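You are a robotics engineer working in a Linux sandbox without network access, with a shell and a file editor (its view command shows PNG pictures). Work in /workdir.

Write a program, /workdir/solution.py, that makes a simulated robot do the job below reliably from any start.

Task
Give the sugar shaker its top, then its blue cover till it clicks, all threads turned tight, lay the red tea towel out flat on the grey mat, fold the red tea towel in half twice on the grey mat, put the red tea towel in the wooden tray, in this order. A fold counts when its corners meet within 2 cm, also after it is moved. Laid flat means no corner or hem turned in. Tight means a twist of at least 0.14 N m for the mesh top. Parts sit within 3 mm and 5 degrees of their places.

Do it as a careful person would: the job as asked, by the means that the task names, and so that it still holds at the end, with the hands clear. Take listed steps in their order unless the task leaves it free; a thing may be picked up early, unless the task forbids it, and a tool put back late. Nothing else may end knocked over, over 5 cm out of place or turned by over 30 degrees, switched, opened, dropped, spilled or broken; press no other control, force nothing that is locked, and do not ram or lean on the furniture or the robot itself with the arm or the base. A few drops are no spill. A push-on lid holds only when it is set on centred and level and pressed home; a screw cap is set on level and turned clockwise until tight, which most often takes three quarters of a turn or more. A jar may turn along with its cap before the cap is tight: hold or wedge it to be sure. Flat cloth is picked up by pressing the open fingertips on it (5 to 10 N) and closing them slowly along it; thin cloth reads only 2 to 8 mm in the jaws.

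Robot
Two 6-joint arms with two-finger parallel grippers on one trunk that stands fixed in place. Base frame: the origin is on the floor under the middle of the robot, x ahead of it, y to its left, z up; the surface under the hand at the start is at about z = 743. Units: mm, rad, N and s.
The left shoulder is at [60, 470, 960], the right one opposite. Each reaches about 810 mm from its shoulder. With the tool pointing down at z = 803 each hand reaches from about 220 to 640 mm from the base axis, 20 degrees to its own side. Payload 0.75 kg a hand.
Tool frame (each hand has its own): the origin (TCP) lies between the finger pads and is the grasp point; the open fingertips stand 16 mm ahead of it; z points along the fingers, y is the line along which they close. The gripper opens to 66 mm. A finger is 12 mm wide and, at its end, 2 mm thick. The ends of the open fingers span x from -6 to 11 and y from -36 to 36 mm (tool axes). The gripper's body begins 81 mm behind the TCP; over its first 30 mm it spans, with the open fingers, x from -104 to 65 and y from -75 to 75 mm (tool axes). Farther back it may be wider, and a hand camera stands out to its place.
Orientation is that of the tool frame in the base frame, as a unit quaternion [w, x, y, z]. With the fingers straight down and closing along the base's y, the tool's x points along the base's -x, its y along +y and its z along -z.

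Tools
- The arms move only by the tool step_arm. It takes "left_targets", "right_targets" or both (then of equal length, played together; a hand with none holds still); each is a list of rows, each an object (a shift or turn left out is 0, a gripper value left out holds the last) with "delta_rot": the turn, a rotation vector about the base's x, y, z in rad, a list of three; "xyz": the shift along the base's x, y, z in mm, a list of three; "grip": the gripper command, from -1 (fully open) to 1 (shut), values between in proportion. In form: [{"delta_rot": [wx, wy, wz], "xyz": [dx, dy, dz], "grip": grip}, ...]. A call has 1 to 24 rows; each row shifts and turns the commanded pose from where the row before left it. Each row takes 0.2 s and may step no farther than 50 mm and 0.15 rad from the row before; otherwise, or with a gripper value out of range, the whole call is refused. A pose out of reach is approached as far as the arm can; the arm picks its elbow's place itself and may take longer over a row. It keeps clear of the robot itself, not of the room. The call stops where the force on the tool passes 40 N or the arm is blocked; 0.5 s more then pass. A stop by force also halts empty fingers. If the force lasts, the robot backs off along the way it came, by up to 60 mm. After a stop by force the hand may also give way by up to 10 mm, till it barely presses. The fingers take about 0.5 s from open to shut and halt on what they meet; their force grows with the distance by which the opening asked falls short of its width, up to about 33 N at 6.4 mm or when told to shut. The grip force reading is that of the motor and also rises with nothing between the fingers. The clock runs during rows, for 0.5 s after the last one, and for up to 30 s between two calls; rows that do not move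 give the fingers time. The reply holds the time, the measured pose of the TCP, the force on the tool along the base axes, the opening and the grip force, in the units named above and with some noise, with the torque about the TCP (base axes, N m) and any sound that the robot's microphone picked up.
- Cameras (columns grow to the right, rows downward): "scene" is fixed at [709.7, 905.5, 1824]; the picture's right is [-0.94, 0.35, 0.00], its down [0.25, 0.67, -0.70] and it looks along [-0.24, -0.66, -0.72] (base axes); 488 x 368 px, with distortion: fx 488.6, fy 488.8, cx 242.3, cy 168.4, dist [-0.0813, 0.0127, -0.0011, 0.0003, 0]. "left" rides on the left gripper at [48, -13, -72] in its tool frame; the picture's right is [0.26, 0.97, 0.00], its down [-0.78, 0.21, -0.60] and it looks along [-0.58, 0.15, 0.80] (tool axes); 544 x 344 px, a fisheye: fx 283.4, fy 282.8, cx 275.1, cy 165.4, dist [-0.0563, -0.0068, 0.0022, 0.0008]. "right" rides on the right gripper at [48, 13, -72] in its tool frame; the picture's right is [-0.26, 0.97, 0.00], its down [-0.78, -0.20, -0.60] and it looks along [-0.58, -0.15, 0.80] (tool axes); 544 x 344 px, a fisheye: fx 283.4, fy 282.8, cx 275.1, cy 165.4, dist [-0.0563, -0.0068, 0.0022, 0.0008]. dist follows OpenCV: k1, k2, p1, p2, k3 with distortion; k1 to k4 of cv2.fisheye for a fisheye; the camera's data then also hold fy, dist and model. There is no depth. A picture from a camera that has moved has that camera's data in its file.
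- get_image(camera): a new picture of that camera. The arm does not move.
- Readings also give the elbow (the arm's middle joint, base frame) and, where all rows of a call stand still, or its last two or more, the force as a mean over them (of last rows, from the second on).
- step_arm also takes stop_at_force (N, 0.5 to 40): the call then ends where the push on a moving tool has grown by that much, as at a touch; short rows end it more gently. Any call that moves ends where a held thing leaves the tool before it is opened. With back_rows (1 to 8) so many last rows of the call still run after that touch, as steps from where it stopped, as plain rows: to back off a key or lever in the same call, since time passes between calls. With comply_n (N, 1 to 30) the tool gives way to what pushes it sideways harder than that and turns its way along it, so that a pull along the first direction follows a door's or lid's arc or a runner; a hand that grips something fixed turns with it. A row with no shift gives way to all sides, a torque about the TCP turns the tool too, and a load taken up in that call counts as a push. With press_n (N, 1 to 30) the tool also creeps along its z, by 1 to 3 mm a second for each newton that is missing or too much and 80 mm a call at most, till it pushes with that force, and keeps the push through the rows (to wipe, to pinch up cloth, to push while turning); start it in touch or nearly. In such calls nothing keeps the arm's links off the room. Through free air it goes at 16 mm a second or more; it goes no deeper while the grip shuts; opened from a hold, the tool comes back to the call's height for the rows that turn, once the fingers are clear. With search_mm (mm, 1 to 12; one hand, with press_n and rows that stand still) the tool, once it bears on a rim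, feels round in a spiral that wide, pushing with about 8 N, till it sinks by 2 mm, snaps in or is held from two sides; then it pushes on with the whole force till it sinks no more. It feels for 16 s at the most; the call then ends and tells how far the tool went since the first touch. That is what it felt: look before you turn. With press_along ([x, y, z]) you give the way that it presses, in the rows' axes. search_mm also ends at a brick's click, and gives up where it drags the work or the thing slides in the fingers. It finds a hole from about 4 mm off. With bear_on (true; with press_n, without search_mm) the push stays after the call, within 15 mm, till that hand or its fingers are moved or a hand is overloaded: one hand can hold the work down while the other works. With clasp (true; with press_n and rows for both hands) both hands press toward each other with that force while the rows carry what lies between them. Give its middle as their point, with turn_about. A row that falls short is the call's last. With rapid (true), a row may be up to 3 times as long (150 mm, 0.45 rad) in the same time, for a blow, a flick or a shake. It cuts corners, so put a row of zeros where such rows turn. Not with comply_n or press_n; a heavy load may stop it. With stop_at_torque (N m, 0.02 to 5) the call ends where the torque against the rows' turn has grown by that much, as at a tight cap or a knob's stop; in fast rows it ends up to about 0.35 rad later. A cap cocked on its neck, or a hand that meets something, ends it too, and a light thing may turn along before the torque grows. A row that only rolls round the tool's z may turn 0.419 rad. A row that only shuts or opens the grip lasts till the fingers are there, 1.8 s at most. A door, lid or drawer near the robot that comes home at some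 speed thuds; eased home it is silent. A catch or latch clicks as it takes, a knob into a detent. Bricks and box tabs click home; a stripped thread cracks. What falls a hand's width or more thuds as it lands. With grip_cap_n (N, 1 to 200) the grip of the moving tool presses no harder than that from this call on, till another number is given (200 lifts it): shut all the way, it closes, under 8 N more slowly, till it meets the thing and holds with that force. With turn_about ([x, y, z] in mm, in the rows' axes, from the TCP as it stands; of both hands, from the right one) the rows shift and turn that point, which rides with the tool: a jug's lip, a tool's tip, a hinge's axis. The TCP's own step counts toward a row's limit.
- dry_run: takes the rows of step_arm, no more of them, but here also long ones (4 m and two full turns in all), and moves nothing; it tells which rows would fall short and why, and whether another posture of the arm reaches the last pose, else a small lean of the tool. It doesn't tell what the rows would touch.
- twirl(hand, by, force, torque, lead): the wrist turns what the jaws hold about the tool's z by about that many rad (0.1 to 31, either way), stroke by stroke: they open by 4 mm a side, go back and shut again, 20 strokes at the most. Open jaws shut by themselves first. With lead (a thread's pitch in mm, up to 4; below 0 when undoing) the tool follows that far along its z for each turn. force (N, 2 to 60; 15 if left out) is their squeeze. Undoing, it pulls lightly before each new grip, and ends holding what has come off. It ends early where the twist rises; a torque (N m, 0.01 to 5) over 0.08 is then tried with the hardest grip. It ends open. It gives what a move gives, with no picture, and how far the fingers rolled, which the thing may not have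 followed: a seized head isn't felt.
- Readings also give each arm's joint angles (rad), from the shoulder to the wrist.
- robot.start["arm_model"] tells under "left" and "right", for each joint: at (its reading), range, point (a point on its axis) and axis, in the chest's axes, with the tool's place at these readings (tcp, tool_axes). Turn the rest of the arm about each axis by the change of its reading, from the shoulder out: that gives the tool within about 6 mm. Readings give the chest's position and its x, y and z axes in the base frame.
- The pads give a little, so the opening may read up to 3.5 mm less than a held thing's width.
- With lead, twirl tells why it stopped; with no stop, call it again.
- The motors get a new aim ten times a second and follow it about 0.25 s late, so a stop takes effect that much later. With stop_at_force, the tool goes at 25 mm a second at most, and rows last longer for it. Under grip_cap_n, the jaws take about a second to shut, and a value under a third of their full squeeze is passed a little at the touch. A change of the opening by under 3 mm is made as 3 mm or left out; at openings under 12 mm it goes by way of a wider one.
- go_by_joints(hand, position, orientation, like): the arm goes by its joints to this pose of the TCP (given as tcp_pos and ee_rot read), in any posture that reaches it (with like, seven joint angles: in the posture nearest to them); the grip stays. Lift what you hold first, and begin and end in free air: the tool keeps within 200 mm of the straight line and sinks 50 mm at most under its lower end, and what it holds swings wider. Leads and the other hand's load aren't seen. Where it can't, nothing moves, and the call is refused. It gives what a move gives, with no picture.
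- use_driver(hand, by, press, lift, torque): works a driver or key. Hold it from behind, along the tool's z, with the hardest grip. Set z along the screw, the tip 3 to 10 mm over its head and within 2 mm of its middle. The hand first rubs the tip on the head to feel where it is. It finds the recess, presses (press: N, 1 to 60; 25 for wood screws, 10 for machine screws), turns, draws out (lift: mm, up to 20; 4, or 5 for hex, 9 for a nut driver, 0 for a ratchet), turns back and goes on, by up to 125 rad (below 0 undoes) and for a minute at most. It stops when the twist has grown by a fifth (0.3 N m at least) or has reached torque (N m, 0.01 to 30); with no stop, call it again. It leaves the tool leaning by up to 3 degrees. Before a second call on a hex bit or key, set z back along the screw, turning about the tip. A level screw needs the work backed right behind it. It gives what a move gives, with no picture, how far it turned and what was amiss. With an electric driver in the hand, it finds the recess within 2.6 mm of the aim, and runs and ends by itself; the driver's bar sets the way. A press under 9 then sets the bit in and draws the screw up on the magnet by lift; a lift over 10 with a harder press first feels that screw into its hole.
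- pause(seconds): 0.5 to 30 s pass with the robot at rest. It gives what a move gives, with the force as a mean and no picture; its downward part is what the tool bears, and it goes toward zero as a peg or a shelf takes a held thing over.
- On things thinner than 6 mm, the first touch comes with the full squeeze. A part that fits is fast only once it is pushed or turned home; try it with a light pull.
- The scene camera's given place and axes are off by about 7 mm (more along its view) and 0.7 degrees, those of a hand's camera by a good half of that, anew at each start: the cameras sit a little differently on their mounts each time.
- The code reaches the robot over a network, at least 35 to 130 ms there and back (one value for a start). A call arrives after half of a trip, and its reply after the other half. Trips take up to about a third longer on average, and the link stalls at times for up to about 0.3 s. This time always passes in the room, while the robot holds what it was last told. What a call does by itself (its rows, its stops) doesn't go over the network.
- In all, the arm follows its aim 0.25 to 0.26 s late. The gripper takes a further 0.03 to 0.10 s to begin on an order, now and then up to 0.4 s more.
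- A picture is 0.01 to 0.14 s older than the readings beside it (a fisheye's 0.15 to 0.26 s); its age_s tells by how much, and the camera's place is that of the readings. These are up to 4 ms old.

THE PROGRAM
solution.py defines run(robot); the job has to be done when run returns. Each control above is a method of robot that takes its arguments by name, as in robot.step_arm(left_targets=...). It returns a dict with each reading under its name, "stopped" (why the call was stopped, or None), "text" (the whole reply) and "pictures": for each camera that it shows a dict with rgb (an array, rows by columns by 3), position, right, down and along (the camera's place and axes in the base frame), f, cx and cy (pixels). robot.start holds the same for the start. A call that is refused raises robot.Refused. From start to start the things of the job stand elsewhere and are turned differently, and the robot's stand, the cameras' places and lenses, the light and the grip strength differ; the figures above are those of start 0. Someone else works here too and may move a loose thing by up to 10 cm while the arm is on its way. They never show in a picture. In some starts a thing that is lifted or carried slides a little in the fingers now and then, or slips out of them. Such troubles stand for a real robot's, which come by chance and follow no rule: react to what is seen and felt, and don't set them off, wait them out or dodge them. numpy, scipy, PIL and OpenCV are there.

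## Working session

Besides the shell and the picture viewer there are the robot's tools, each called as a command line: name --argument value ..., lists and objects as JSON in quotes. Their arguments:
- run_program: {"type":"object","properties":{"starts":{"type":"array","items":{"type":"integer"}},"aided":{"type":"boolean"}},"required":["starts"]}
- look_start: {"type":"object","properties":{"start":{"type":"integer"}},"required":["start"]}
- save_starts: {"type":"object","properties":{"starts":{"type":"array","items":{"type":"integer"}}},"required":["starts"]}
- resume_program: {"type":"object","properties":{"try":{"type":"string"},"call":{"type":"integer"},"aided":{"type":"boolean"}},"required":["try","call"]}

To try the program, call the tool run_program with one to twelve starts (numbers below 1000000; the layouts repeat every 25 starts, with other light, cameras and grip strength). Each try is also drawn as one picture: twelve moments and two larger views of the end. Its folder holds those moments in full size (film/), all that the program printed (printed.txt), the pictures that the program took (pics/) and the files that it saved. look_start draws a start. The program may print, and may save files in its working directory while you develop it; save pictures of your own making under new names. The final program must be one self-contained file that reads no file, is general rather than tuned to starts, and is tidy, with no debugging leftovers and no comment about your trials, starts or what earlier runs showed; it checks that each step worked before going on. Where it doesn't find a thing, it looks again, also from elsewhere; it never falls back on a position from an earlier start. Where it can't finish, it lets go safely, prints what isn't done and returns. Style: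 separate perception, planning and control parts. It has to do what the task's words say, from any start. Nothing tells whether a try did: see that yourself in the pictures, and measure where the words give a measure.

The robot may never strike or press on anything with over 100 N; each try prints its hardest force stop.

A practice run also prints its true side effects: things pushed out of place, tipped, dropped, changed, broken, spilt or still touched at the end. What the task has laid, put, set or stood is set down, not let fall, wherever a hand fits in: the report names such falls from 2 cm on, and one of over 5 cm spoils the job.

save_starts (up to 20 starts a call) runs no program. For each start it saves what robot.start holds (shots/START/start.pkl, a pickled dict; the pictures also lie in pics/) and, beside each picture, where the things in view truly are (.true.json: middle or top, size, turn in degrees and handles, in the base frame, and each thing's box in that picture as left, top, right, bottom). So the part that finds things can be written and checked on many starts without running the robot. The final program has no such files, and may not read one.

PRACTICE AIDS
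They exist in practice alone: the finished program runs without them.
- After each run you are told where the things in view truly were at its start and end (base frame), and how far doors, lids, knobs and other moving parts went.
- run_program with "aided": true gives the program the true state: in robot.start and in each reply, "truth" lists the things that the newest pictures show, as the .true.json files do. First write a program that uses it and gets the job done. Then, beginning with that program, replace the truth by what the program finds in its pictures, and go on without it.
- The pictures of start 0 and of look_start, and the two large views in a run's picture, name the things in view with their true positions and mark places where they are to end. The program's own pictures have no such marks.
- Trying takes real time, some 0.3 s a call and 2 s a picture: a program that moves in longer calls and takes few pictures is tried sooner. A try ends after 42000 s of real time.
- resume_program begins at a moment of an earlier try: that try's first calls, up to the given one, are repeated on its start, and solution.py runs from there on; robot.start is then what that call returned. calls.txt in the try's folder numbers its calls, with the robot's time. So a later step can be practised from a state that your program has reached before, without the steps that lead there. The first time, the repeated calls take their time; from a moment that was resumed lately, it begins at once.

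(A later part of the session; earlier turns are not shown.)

```bash
cd /workdir && cat src/90_run.py && cat dev/build.sh && cat dev/harness.py dev/hooks.py dev/hooks2.py dev/full.py dev/x9.py
```

```text
# ======================================================================================
# The job
# ======================================================================================

def run(robot):
    rig = Rig(robot)
    steps = [("get ready", lambda: persist(rig, lambda count: calibrate(rig), 2)),
             ("give the sugar shaker its top and its cover", lambda: assemble_shaker(rig)),
             ("lay out and fold the red tea towel and put it in the tray",
              lambda: persist(rig, lambda count: fold_and_store(rig), 16, put_towel_down))]
    try:
        while steps:
            steps[0][1]()
            del steps[0]
        retire(rig, HANDS)
    except Failure as failure:
        print("Stopped:", failure)
    for name, _ in steps:
        print("Not done:", name)
#!/bin/bash
cd /workdir
if [ -z "$1" ]; then cat src/*.py > solution.py; else cat src/[0-8]*.py dev/harness.py $(for n in "$@"; do echo dev/$n.py; done) > solution.py; fi
python3 dev/names.py && date

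# ---------------------------------------------------------------- development harness
import pickle, time, traceback, os, sys
np.set_printoptions(precision=1, suppress=True, linewidth=200)
LOOKS = []
LOGF = open('log.txt', 'w')
STATE = {'truth': None, 'calls': 0, 't': 0.0}
def print(*a): note('>> PRINT', *a)
def note(*a):
    LOGF.write(' '.join(map(str, (f"[{STATE['calls']} {STATE['t']:.0f}s]", *a))) + '\n'); LOGF.flush()
def thing(name):
    return [t for t in STATE['truth'] if t['name'] == name][0]
def brief():
    out = []
    for t in STATE['truth'] or []:
        if t['name'] == 'red tea towel':
            out.append(f"towel own {np.array(t['own_corners']).astype(int).tolist()} top {t['top_z']} open {t['lies_open']}")
        elif t['name'] in ('shaker can', 'mesh top', 'blue cover'):
            out.append(f"{t['name'].split()[1]} {np.array(t['centre']).astype(int).tolist()} y{t['yaw']:.0f} t{t['tilt']}")
    return ' | '.join(out)
class Spy:
    def __init__(self, robot):
        self._r = robot; self.start = robot.start; self.Refused = robot.Refused
        STATE['truth'] = robot.start.get('truth')
    def __getattr__(self, name):
        f = getattr(self._r, name)
        def call(**kw):
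            t0 = time.time()
            r = f(**kw)
            STATE['calls'] += 1; STATE['t'] = r.get('time_s', STATE['t'])
            if r.get('truth'):
                old = {t['name']: t for t in STATE['truth'] or []}; old.update({t['name']: t for t in r['truth']}); STATE['truth'] = list(old.values())
            if name != 'get_image':
                extra = [l for l in r['text'].split('\n') if not l.startswith(('time_s', 'left_', 'right_', 'chest', 'left joints', 'right joints'))]
                opts = {k: v for k, v in kw.items() if not k.endswith('targets')}
                hands = [h for h in HANDS if h + '_targets' in kw or kw.get('hand') == h or name == 'pause']
                note('   .', name, opts or '', [len(kw[k]) for k in kw if k.endswith('targets')], f'{time.time()-t0:.1f}s', *[f"{h[0]} p{r[h+'_tcp_pos']} F{r[h+'_wrist_force']} M{r[h+'_moment']} w{r[h+'_grip_width']} g{r[h+'_grasp_force']}" for h in hands if h+'_tcp_pos' in r], *extra, r['stopped'] and 'STOP:' + r['stopped'] or '')
            return r
        return call
def caller():
    f = sys._getframe(2)
    while f.f_code.co_name.startswith('<') or f.f_code.co_name in ('look_down', 'look_twice', 'g'): f = f.f_back
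    return f.f_code.co_name
_look = Rig.look
def _logged_look(self, name, **kw):
    c = _look(self, name, **kw)
    d = copy.copy(c).__dict__.copy(); d['rgb'] = cv2.imencode('.jpg', c.rgb.astype(np.uint8)[..., ::-1], [1, 96, cv2.IMWRITE_JPEG_SAMPLING_FACTOR, cv2.IMWRITE_JPEG_SAMPLING_FACTOR_444])[1]; d['clear'] = cv2.imencode('.png', (c.clear > 0.5).astype(np.uint8))[1]
    LOOKS.append(dict(name=name, cam=d, truth=STATE['truth'], call=STATE['calls'], tag=STATE.get('tag') or caller(), mat=self.calibration.mat.copy(),
                      poses={h: a.pose for h, a in self.arms.items()}, opening={h: a.opening for h, a in self.arms.items()}))
    note('look', len(LOOKS) - 1, name, LOOKS[-1]['tag'], brief())
    return c
Rig.look = _logged_look
def snap(rig, tag, *names):
    STATE['tag'] = tag
    out = [rig.look(n) for n in names]
    STATE['tag'] = ''
    return out
def save_cal(rig):
    c = rig.calibration
    pickle.dump(dict(start={k: v for k, v in rig.robot.start.items() if k != 'pictures'} | {'pictures': {k: dict(v) for k, v in rig.robot.start['pictures'].items()}},
                     offsets=c.offsets, mounts=c.mounts, mat=c.mat), open('cal.pkl', 'wb'))
    note('cal', c.mat, c.offsets['left'] * 1000, c.offsets['right'] * 1000, c.mounts['left'][:3], c.mounts['right'][:3])
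def resumed(robot, folder):
    d = pickle.load(open(f'/workdir/runs/{folder}/cal.pkl', 'rb'))
    robot.start = d['start']; rig = Rig(robot); c = rig.calibration
    c.offsets, c.mounts, c.mat = d['offsets'], d['mounts'], d['mat']
    r = rig.pause()
    for a in rig.arms.values():
        a.force = np.array(r[a.hand + '_wrist_force'])
        _, axes, points = a.chain.links(a.joints)
        a.lead = np.clip(-np.array([0.008, 0.0125, 0.009, 0, 0.02, 0]) * np.r_[np.cross(axes[:3], points[4] - points[:3]) @ a.force / 1000, axes[3:] @ a.moment], -0.025, 0.025)
    save_cal(rig)
    return rig
def run(robot):
    try:
        experiment(Spy(robot))
    except BaseException as e:
        note(traceback.format_exc()); sys.stdout.write('EXC ' + repr(e)[:200] + '\n')
    finally:
        pickle.dump(LOOKS, open('looks.pkl', 'wb'))
def variant():
    import re
    return int(re.search(r'start(\d+)', os.getcwd()).group(1))
RIG = []
def to_cal(points):
    m = thing('grey mat'); true = frame(m['top'], turn(np.radians(m['yaw'] + 90) * UP))
    return carry(mat_frame(RIG[-1].calibration.mat) @ inverse(true), points)
_init = Rig.__init__
def _kept(self, robot): _init(self, robot); RIG.append(self)
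Rig.__init__ = _kept
def corners():
    return to_cal(np.array(thing('red tea towel')['own_corners'], float))
def cs(): return corners().astype(int).tolist()
def hook(name, after=None):
    f = globals()[name]
    def g(*a, **k):
        try:
            r = f(*a, **k)
        except Failure as e:
            note('>> <', name, 'FAILED', e); raise
        note('>> <', name, after(r, *a) if after else '')
        return r
    globals()[name] = g
def grips(rig, look=True):
    if look and STATE['truth']: snap(rig, 'truth', 'scene')
    out = []
    for h, a in rig.arms.items():
        if a.opening < 30:
            d = length(corners() - a.tip) if STATE['truth'] else np.zeros(1)
            out.append(f"{h[0]}:w{a.opening} tip{a.tip.astype(int)} c{d.argmin()}@{d.min():.0f}")
    return ' '.join(out)
def run_number():
    import re
    return int(re.search(r'/(\d+)_[^/]*$', os.getcwd()).group(1))
def tell(rig, tag, *cams):
    snap(rig, tag, *(cams or ('scene',)))
    t = thing('red tea towel')
    note('>>', tag, cs(), 'top', t['top_z'], 'open', t['lies_open'], grips(rig, False))
def named_corners():
    c = corners(); m = c.mean(0)
    return {(f, h): int(np.argmax((c - m)[:, 0] * (1 if f == 'far' else -1) + (c - m)[:, 1] * SIDE[h])) for f in ('far', 'near') for h in HANDS}
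V = open('/workdir/dev/variant').read().split()
def spread4():
    c = corners(); return max(length(a - b) for a in c for b in c).round(1)
def pairs():
    c = corners(); return (c[0] - c[1]).round().tolist(), (c[3] - c[2]).round().tolist()
def sides():
    c = corners(); return length(c - np.roll(c, -1, 0)).round().astype(int).tolist()
def finger_pose(point, axes, opening):
    s = -np.sign(axes[2, 1]) or 1.0
    return frame(np.asarray(point, float) - axes[:3, :3] @ (TIP + [0, s * opening / 2, 0]), axes[:3, :3])
hook("pinch", lambda r, rig, poses, *a: f"{r} aim {[carry(p, TIP).astype(int) for p in poses.values() if p is not None]} lean {[round(float(np.arccos(-p[2,2])),2) for p in poses.values() if p is not None]} {grips(rig)}")
hook('catch_lowest_corner', lambda r, rig, *a: f"span {r:.0f} {grips(rig)}")
hook('stretch_diagonal'); hook('draw_over_edges')
hook('lay_by_hem', lambda r, rig, end: end)
def ctext(c): return [(k.tip.round().astype(int).tolist(), round(float(k.bluntness))) for k in c.values()]
def truth_line():
    if not STATE['truth']: return ''
    t = thing('red tea towel'); return f"TRUE {cs()} {sides()} top {t['top_z']} open {t['lies_open']} spread {spread4()}"
_corners = ClothMap.corners
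def _logged_corners(self):
    c = _corners(self)
    place, miss = fit_rectangle(c, TOWEL_SIZE)
    extra = f"miss {miss:.0f} dent {self.dent(place, TOWEL_SIZE):.0f}" if self.share > 0.7 else ''
    note('>> SURVEY', extra, [round(float(k.bluntness)) for k in c.values()], [x.round().tolist() for x in side_lengths(c)], truth_line()); return c
ClothMap.corners = _logged_corners
hook('flaps', lambda r, cam, *a: f"{ {h: round(float(v), 2) for h, v in r[1].items()} }")
hook('smooth_towel', lambda r, *a: 'FLAT' if r else 'gave up')
hook('fold_lengthwise', lambda r, rig, *a: (STATE['truth'] and snap(rig, 'strip', 'scene'), 'STRIP ' + truth_line())[1])
hook('pin_end', lambda r, rig, *a: (STATE['truth'] and snap(rig, 'pin', 'left'), str(rig.arms['left'].tip.round()) + truth_line())[1])
hook('shovel_corner', lambda r, rig, *a: (STATE['truth'] and snap(rig, 'shovel', 'right'), f"w{rig.arms['right'].opening} " + truth_line())[1])
hook('find_tray', lambda r, rig, *a: f"{r[:2, 3]} {np.degrees(heading(r[:3, 0])):.0f}" + (f" true {to_cal(np.array(thing('wooden tray')['centre'], float))[:2]} {thing('wooden tray')['yaw'] + 90:.0f}" if STATE['truth'] else ''))
hook('check_tray', lambda *a: 'DONE')
hook('put_towel_down')
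_note = Rig.note
def _limited(self, reply):
    if STATE['t'] > LIMIT: raise KeyboardInterrupt('time')
    return _note(self, reply)
Rig.note = _limited
hook('stacked_tips', lambda r, *a: f"GAP {length(r[:, None] - r).max():.0f} true {spread4() if STATE['truth'] else ''}")
LIMIT = 2000
_calibrate = calibrate
def calibrate(rig): _calibrate(rig); save_cal(rig)
for _n in ('move_part', 'screw_on_top', 'click_on_cover', 'assemble_shaker'): hook(_n)
hook('screwing_stroke', lambda r, rig, hand, seat: f"{r[1]} j5 {rig.arms[hand].joints[5]:.2f} M {rig.arms[hand].moment[2]}")
exec(open('/workdir/src/90_run.py').read().replace('def run(', 'def experiment('))
LIMIT = 800
def experiment(robot):
    rig = Rig(robot); calibrate(rig); save_cal(rig)
    persist(rig, lambda count: fold_and_store(rig), 12, put_towel_down)
    retire(rig, HANDS)
```

```bash
cd /workdir && cat src/00_head.py src/20_cloth_vision.py
```

```text
"""Assemble the sugar shaker, then spread, fold and put away the red tea towel."""
import collections
import contextlib
import copy
import itertools
import re

import cv2
import numpy as np
from scipy.optimize import least_squares
from scipy.spatial.transform import Rotation

HANDS = ("left", "right")
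SIDE = {"left": 1.0, "right": -1.0}
LEFT, UP = np.eye(3)[1:]

# Sizes of the things and heights of the surfaces, in mm.
TABLE_Z = 740.0
MAT_Z = 743.0
MAT_SIZE = np.array([350.0, 480.0])
TABLE_AREA = (220.0, 860.0, -720.0, 700.0)
TOWEL_SIZE = np.array([280.0, 410.0])
PLAID_PERIOD = 39.0
TRAY_SIZE = np.array([280.0, 220.0])
TRAY_FLOOR_Z = 745.0
TRAY_RIM_Z = 765.0

# The hand, in the tool's frame: the point between the fingertips, one finger from its inner face outward,
# and balls (centre and radius) that enclose the whole.
TIP = np.array([3.0, 0.0, 15.0])
FINGER_HULL = np.array([[-3, -1, 15], [10, -1, 15], [10, 3, 15], [-3, 3, 15], [-10, -1, -60], [22, -1, -55],
                        [24, 14, -25], [28, 26, -45], [30, 29, -70], [-10, -1, -80]], float)
HAND_BALLS = np.array([[0, 25, -5, 28], [0, -25, -5, 28], [0, 35, -45, 38], [0, -35, -45, 38], [0, 45, -95, 48],
                       [0, -45, -95, 48], [-75, 0, -105, 52], [50, 0, -85, 42], [0, 0, -150, 60]], float)


class Failure(Exception):
    """A step could not be finished."""


# ======================================================================================
# Geometry
# ======================================================================================

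def turn(vector):
    return cv2.Rodrigues(np.asarray(vector, float))[0]


def turn_vector(matrix):
    return Rotation.from_matrix(matrix).as_rotvec()


def unit(vector):
    vector = np.asarray(vector, float)
    return vector / np.maximum(np.linalg.norm(vector, axis=-1, keepdims=True), 1e-9)


def length(vector):
    return np.linalg.norm(vector, axis=-1)


def heading(vector):
    return float(np.arctan2(vector[1], vector[0]))


def level_direction(angle):
    return np.array([np.cos(angle), np.sin(angle), 0.0])


def wrap(angle):
    return (angle + np.pi) % (2 * np.pi) - np.pi


def at_height(point, z):
    return np.array([point[0], point[1], z], float)


def frame(position, axes=np.eye(3)):
    pose = np.eye(4)
    pose[:3, :3] = axes
    pose[:3, 3] = position
    return pose


def inverse(pose):
    return frame(-pose[:3, :3].T @ pose[:3, 3], pose[:3, :3].T)


def carry(pose, points):
    return np.asarray(points, float) @ pose[:3, :3].T + pose[:3, 3]


def shifted(pose, shift):
    return frame(pose[:3, 3] + shift, pose[:3, :3])


def blend(start, end, share):
    axes = turn(share * turn_vector(end[:3, :3] @ start[:3, :3].T)) @ start[:3, :3]
    return frame(start[:3, 3] + share * (end[:3, 3] - start[:3, 3]), axes)


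def pose_gap(start, end):
    """Distance and angle between two poses."""
    return length(end[:3, 3] - start[:3, 3]), length(turn_vector(end[:3, :3] @ start[:3, :3].T))


def tool_pose(position, azimuth, lean=0.0, roll=0.0):
    """The fingers point down, lean toward the azimuth and close across it."""
    axes = turn(azimuth * UP) @ turn([0, -lean, 0]) @ np.diag([-1.0, 1.0, -1.0]) @ turn(roll * UP)
    return frame(position, axes)


def tip_pose(tip, axes):
    """The pose with these axes that puts the fingertips at a point."""
    return frame(np.asarray(tip, float) - axes[:3, :3] @ TIP, axes[:3, :3])


def other(hand):
    return HANDS[1 - HANDS.index(hand)]


class Chain:
    """Kinematics of one arm."""

    JOINTS = [0, 1, 3, 4, 5, 6]
    STRAIGHTEST_ELBOW = 0.45

    def __init__(self, model, chest):
        self.home = np.array(model["at"])[self.JOINTS]
        self.points = np.array(model["point"])[self.JOINTS] + chest
        self.axes = unit(np.array(model["axis"])[self.JOINTS])
        self.limits = np.array(model["range"])[self.JOINTS].T
        self.limits[0, 2] = self.STRAIGHTEST_ELBOW
        tool_axes = Rotation.from_matrix(np.array(model["tool_axes"]).T).as_matrix()
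        self.tool = frame(np.array(model["tcp"]) + chest, tool_axes)
        self.shoulder = self.points[1]

    def links(self, joints):
        """The tool's pose and, for each joint, its axis and a point on it."""
        pose, axes, points = np.eye(4), [], []
        for axis, point, angle in zip(self.axes, self.points, joints - self.home):
            axes.append(pose[:3, :3] @ axis)
            points.append(carry(pose, point))
            rotation = turn(axis * angle)
            pose = pose @ frame(point - rotation @ point, rotation)
        return pose @ self.tool, np.array(axes), np.array(points)

    def pose(self, joints):
        return self.links(joints)[0]

    def solve(self, goal, joints):
        """Joint angles near the given ones that reach the goal, and the miss in mm."""
        for _ in range(40):
            pose, axes, points = self.links(joints)
            error = np.r_[goal[:3, 3] - pose[:3, 3], 200 * turn_vector(goal[:3, :3] @ pose[:3, :3].T)]
            if length(error) < 0.05:
                break
            jacobian = np.hstack([np.cross(axes, pose[:3, 3] - points), 200 * axes])
            step = np.linalg.solve(jacobian @ jacobian.T + 25 * np.eye(6), jacobian @ error)
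            joints = np.clip(joints + step * min(1.0, 0.4 / np.abs(step).max()), *self.limits)
        return joints, length(error)


# ======================================================================================
# Perception: the towel
# ======================================================================================

def redness(camera):
    """How far each pixel's hue lies toward the towel's red; about 0 for the table, the mat and the wood."""
    red, green, blue = np.log(cv2.GaussianBlur(camera.rgb, (0, 0), 0.7) + 10.0).transpose(2, 0, 1)
    hue = red + blue - 2 * green
    plain = (np.abs(hue) < 0.09) & (green > np.log(80.0))
    hue = hue - (np.median(hue[plain]) if plain.any() else 0.0)
    return np.where((red > green + 0.05) & (red > np.log(45.0)), hue, 0.0).astype(np.float32)


Corner = collections.namedtuple("Corner", "tip inward bluntness")


class ClothMap:
    """The towel's footprint; nearer cameras count far more."""

    STEP = 1.5

    def __init__(self, cameras, z=MAT_Z + 2):
        self.cameras, self.grid = cameras, Grid(TABLE_AREA, self.STEP)
        points = np.dstack([self.grid.xy, np.full(self.grid.xy.shape[:2], z)])
        votes = np.zeros(points.shape[:2])
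        for camera in cameras:
            pixels, nearness = camera.project(points), (200 / length(points - camera.position)) ** 6
            valid, hue = camera.sees(pixels), sample(redness(camera), pixels)
            red = cv2.morphologyEx((hue > 0.1).astype(np.uint8), cv2.MORPH_OPEN, disc(1)) & valid
            cloth = cv2.morphologyEx(red, cv2.MORPH_CLOSE, disc(20))
            votes += cv2.erode(valid.astype(np.uint8), disc(3)) * nearness * (2.0 * cloth - 1)
        contours = cv2.findContours((votes > 0).astype(np.uint8), cv2.RETR_EXTERNAL, cv2.CHAIN_APPROX_NONE)[0]
        if not contours:
            raise Failure("the red towel is not in sight")
        contour = max(contours, key=cv2.contourArea)
        self.mask = cv2.drawContours(np.zeros(votes.shape, np.uint8), [contour], 0, 1, -1)
        beside_bare = cv2.dilate((votes < 0).astype(np.uint8), disc(2))[contour[:, 0, 1], contour[:, 0, 0]] > 0
        self.outline = self.grid.place(contour[beside_bare, 0])
        self.share = self.mask.sum() * self.STEP ** 2 / TOWEL_SIZE.prod()
        self.depths = cv2.distanceTransform(self.mask, cv2.DIST_L2, 5) * self.STEP

    @property
    def centre(self):
        return self.grid.xy[self.mask > 0].mean(0)

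    def depth(self, points):
        """How far inside the footprint these points lie."""
        return sample(self.depths, self.grid.cell(points))

    def dent(self, place, size):
        """How far the outline reaches into a rectangle at the most."""
        inside = np.abs((self.outline - place[:2, 3]) @ place[:2, :2])
        return np.min(size / 2 - inside, axis=1).max()

    def corner(self, near, inward, within=70.0):
        """The outline's tip near a point, the direction that halves it, and how much it lacks of a square corner."""
        close = self.outline[length(self.outline - near[:2]) < within]
        if len(close) < 20:
            raise Failure("a corner of the towel is not where it was expected")
        inward = unit(inward[:2])
        for _ in range(3):
            reach = close @ inward
            tip = close[reach < reach.min() + 2].mean(0)
            offsets = self.outline - tip
            ring, side = np.abs(length(offsets) - 50) < 25, offsets @ [-inward[1], inward[0]]
            hems = [offsets[ring & (sign * side > 0)].astype(np.float32) for sign in (1, -1)]
            if min(map(len, hems)) < 10:
                break
            lines = np.array([cv2.fitLine(hem, cv2.DIST_HUBER, 0, 0.01, 0.01).reshape(2, 2) for hem in hems])
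            inward = unit(np.sign(np.sum(lines[:, 0] * lines[:, 1], 1)) @ lines[:, 0] + 0.01 * inward)
        reach = close @ inward
        return Corner(tip, inward, np.ptp(close[reach < reach.min() + 6] @ [-inward[1], inward[0]]) / 2 - 6)

    def corners(self):
        """The four corners, by end (1 is far from the robot, -1 near) and by the hand on whose side they lie."""
        box = cv2.boxPoints(cv2.minAreaRect(self.grid.xy[self.mask > 0].astype(np.float32)))
        corners = {}
        for end, hand in itertools.product((1, -1), HANDS):
            index = np.argmax((box - box.mean(0)) @ [end / np.ptp(box[:, 0]), SIDE[hand] / np.ptp(box[:, 1])])
            sides = unit(box[[index - 1, index - 3]] - box[index])
            nearest = self.outline[np.argmin(length(self.outline - box[index]))]
            corners[end, hand] = self.corner(nearest, sides.sum(0), 70.0)
        return corners


def fit_rectangle(corners, size):
    """The frame of the rectangle of this size that fits four corners best, and how far one lies off its place at the most."""
    tips = np.array([at_height(corner.tip, MAT_Z) for corner in corners.values()])
    ideal = np.array([[end * size[0] / 2, SIDE[hand] * size[1] / 2, 0.0] for end, hand in corners])
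    place = frame(tips.mean(0), turn(np.arctan2(np.cross(ideal, tips)[:, 2].sum(), np.sum(ideal * tips)) * UP))
    return place, length(carry(place, ideal) - tips).max()


def side_lengths(corners):
    """Of four corners: the lengths of the two sides that lead away from the robot, and of the two others."""
    return (np.array([length(corners[1, hand].tip - corners[-1, hand].tip) for hand in HANDS]),
            np.array([length(corners[end, "left"].tip - corners[end, "right"].tip) for end in (1, -1)]))


def stripes_along(camera, start, end, inward):
    """The share of the pattern's contrast, in a band inside a hem, that stays the same along that hem."""
    shade, best = np.log(camera.rgb[..., 1] + 10), 0.0
    for slant in np.linspace(-12, 12, 7):
        line = np.linspace(start - slant * inward, end + slant * inward, 60)
        band = line[:, None] + np.arange(8.0, 66.0, 2.0)[:, None] * inward
        pixels = camera.project(np.dstack([band, np.full(band.shape[:2], MAT_Z + 5)]))
        values, valid = sample(shade, pixels), camera.sees(pixels)
        if valid.mean() > 0.5:
            values = (values - values[valid].mean()) * valid
            best = max(best, np.var(values.mean(0)) / (np.var(values) + 1e-9) / valid.mean())
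    return best


def plaid_phase(cloth, corner, z):
    """How far a crossing of the plaid's stripes lies from a corner's tip along both hems, and the stripes' directions."""
    camera = min(cloth.cameras, key=lambda camera: length(camera.position[:2] - corner.tip))
    depths, fits = np.mgrid[14.0:92.0, 14.0:92.0].reshape(2, -1).T, []
    angles = 2 * np.pi * depths / PLAID_PERIOD
    waves = np.c_[np.sin(angles), np.cos(angles), np.ones(len(depths))]
    for twist in np.radians(np.arange(-16, 17, 2)):
        axes = turn((heading(corner.inward) - np.pi / 4 + twist) * UP)[:, :2].T
        pixels = camera.project(at_height(corner.tip, z) + depths[None] @ axes)
        red, green, _ = np.log(sample(camera.rgb, pixels)[0] + 10).T
        weights = camera.sees(pixels)[0] * np.exp(-(length(depths - 42) / 42) ** 2)
        terms = np.linalg.lstsq(waves * weights[:, None], (green - red) * weights, rcond=None)[0]
        misfit = length((waves @ terms - green + red) * weights) / (length(weights) + 1e-9)
        fits.append((misfit, np.arctan2(terms[:2], terms[2:4]) * PLAID_PERIOD / (2 * np.pi), axes[:, :2]))
    return min(fits, key=lambda fit: fit[0])[1:]


def stacked_tips(cloth, stack, z, top_phase):
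    """The corners that show in a stack from above: the uppermost by its plaid, and those that stick out under it."""
    phase, axes = plaid_phase(cloth, stack, z)
    close = cloth.outline[length(cloth.outline - stack.tip) < 50]
    return np.array([stack.tip + ((phase - top_phase + 11) % PLAID_PERIOD - 11) @ axes]
                    + [close[np.argmin(close @ level_direction(heading(stack.inward) + side)[:2])] for side in (-0.4, 0, 0.4)])


def crease_across(camera, corner):
    """How clearly a dark line runs across a corner of two layers, as where the upper one's tip is tucked under."""
    axes = turn((heading(corner.inward) - np.pi / 4) * UP)[:, :2].T
    points = at_height(corner.tip, MAT_Z + 3) + np.mgrid[-1:31:0.5, -1:31:0.5].transpose(1, 2, 0) @ axes
    shade = cv2.GaussianBlur(np.log(sample(camera.rgb, camera.project(points))[..., 0] + 10), (0, 0), 1.5)
    return cv2.filter2D(cv2.Sobel(shade, -1, 1, 1), -1, np.eye(13)[::-1].copy())[12:-12, 12:-12].max()


def relief(cameras, points):
    """How high the plaid lies over a raster of points: where its pictures from several places agree best."""
    def blurred(values, width):
        return cv2.GaussianBlur(values.astype(np.float32), (0, 0), width)

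    shades = [blurred(np.log((camera.rgb[..., 0] + 10) / (camera.rgb[..., 1] + 10)), 0.7) for camera in cameras]
    heights, scores = np.arange(-6.0, 32.0), []
    for height in heights:
        views = []
        for camera, shade in zip(cameras, shades):
            pixels = camera.project(points + height * UP)
            values, valid = sample(shade, pixels), camera.sees(pixels)
            views.append(((values - blurred(values * valid, 3) / (blurred(valid, 3) + 1e-3)) * valid, valid))
        sums = np.sum([(blurred(one * two, 5), np.sqrt(blurred(one ** 2 * in_two, 5) * blurred(two ** 2 * in_one, 5)))
                       for (one, in_one), (two, in_two) in itertools.combinations(views, 2)], axis=0)
        scores.append((sums[0] / (sums[1] + 1e-4)).ravel())
    return heights[0] + peak_offsets(np.transpose(scores))[0].reshape(points.shape[:2])


def lump_height(cameras, tips, z):
    """How far a packet bulges on average near the last of its four tips, as it does over a corner that is turned in."""
    hems = unit(sorted(tips[1:3] - tips[3], key=length))
    points = at_height(tips[3], z) + np.mgrid[0:120:1.5, 0:120:1.5].transpose(1, 2, 0) @ np.pad(hems, ((0, 0), (0, 1)))
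    heights = relief(cameras, points)[4:, 4:]
    return heights[:66, :46].mean() - np.percentile(heights, 25)


def lowest_tip(camera, grip):
    """A guess at the lowest point of the towel that hangs from the grip and its width just above, or None."""
    step, across = 1.5, unit(np.cross(grip - camera.position, UP))
    drop, side = np.meshgrid(np.arange(0.0, grip[2] - MAT_Z, step), np.arange(-180.0, 180.0, step), indexing="ij")
    points = grip + side[..., None] * across - drop[..., None] * UP
    pixels = camera.project(points)
    valid = camera.sees(pixels)
    red = cv2.morphologyEx((valid & (sample(redness(camera), pixels) > 0.1)).astype(np.uint8), cv2.MORPH_OPEN,
                           np.ones((3, 1), np.uint8))
    _, labels, stats, _ = cv2.connectedComponentsWithStats(cv2.morphologyEx(red, cv2.MORPH_CLOSE, disc(5)))
    towel = (labels > 0) & (stats[labels, cv2.CC_STAT_AREA] > 400)
    if not towel.any():
        return None
    rows, columns = np.nonzero(towel)
    row, column = rows.max(), int(np.median(columns[rows >= rows.max() - 1]))
    if row + 5 > len(valid) or not valid[row:row + 5, max(column - 4, 0):column + 5].all():
        return None
    _, parts = cv2.connectedComponents(towel[max(row - 17, 0):row + 1].astype(np.uint8))
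    own = parts[-1][towel[row]][0]
    return points[row, column], step * np.sum(parts[0] == own)


def meeting_point(eyes, guesses):
    """The point nearest to the lines of sight from the eyes through the guesses, as low as the lowest line passes."""
    eyes, guesses = np.array(eyes), np.array(guesses)
    rays, distances = unit(guesses - eyes), length(guesses - eyes)
    weights = (np.eye(3) - 0.999 * rays[:, :, None] * rays[:, None]) / distances[:, None, None] ** 2
    point = np.linalg.solve(weights.sum(0), np.einsum("nij,nj->i", weights, guesses))
    return at_height(point, np.min(eyes[:, 2] + rays[:, 2] * length(point - eyes)))


def sheet_heading(headings, widths):
    """The heading of an upright sheet that looks this wide along these headings."""
    candidates = np.radians(np.arange(0.0, 180.0, 3.0))
    shown = np.abs(np.sin(np.array(headings) - candidates[:, None]))
    return candidates[np.argmax(shown @ widths / length(shown))]


# ======================================================================================
# Perception: the tray
# ======================================================================================

def spot_tray(cameras, step):
    """The frame of the middle of the tray's floor, with x along its length, or None."""
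    grid = Grid(TABLE_AREA, step)
    votes = np.zeros(grid.xy.shape[:2])
    for camera in cameras:
        colours, valid = grid.view(camera, TRAY_RIM_Z)
        red, green, blue = np.log((colours + 5) / table_white(camera)).transpose(2, 0, 1)
        wood = (green - blue > 0.15) & (red - green > 0.05) & (red - green < 1.5 * (green - blue)) & (red > -1.5)
        red_cloth = ((red + blue - 2 * green > 0.2) & (red - green > 0.3)).astype(np.uint8)
        covered = cv2.morphologyEx(cv2.morphologyEx(red_cloth, cv2.MORPH_OPEN, disc(1)), cv2.MORPH_CLOSE, disc(13 / step))
        votes += valid * np.where(covered, 0.3, 2.0 * wood - 1)
    votes = np.clip(votes, -1, 1)
    x, y, angle, score = best_rectangle(grid, votes, -votes, TRAY_SIZE, 15.0, np.radians(np.arange(-44, 45, 2)))
    return frame([x, y, TRAY_FLOOR_Z], turn(angle * UP)) if score > 0.4 else None
```

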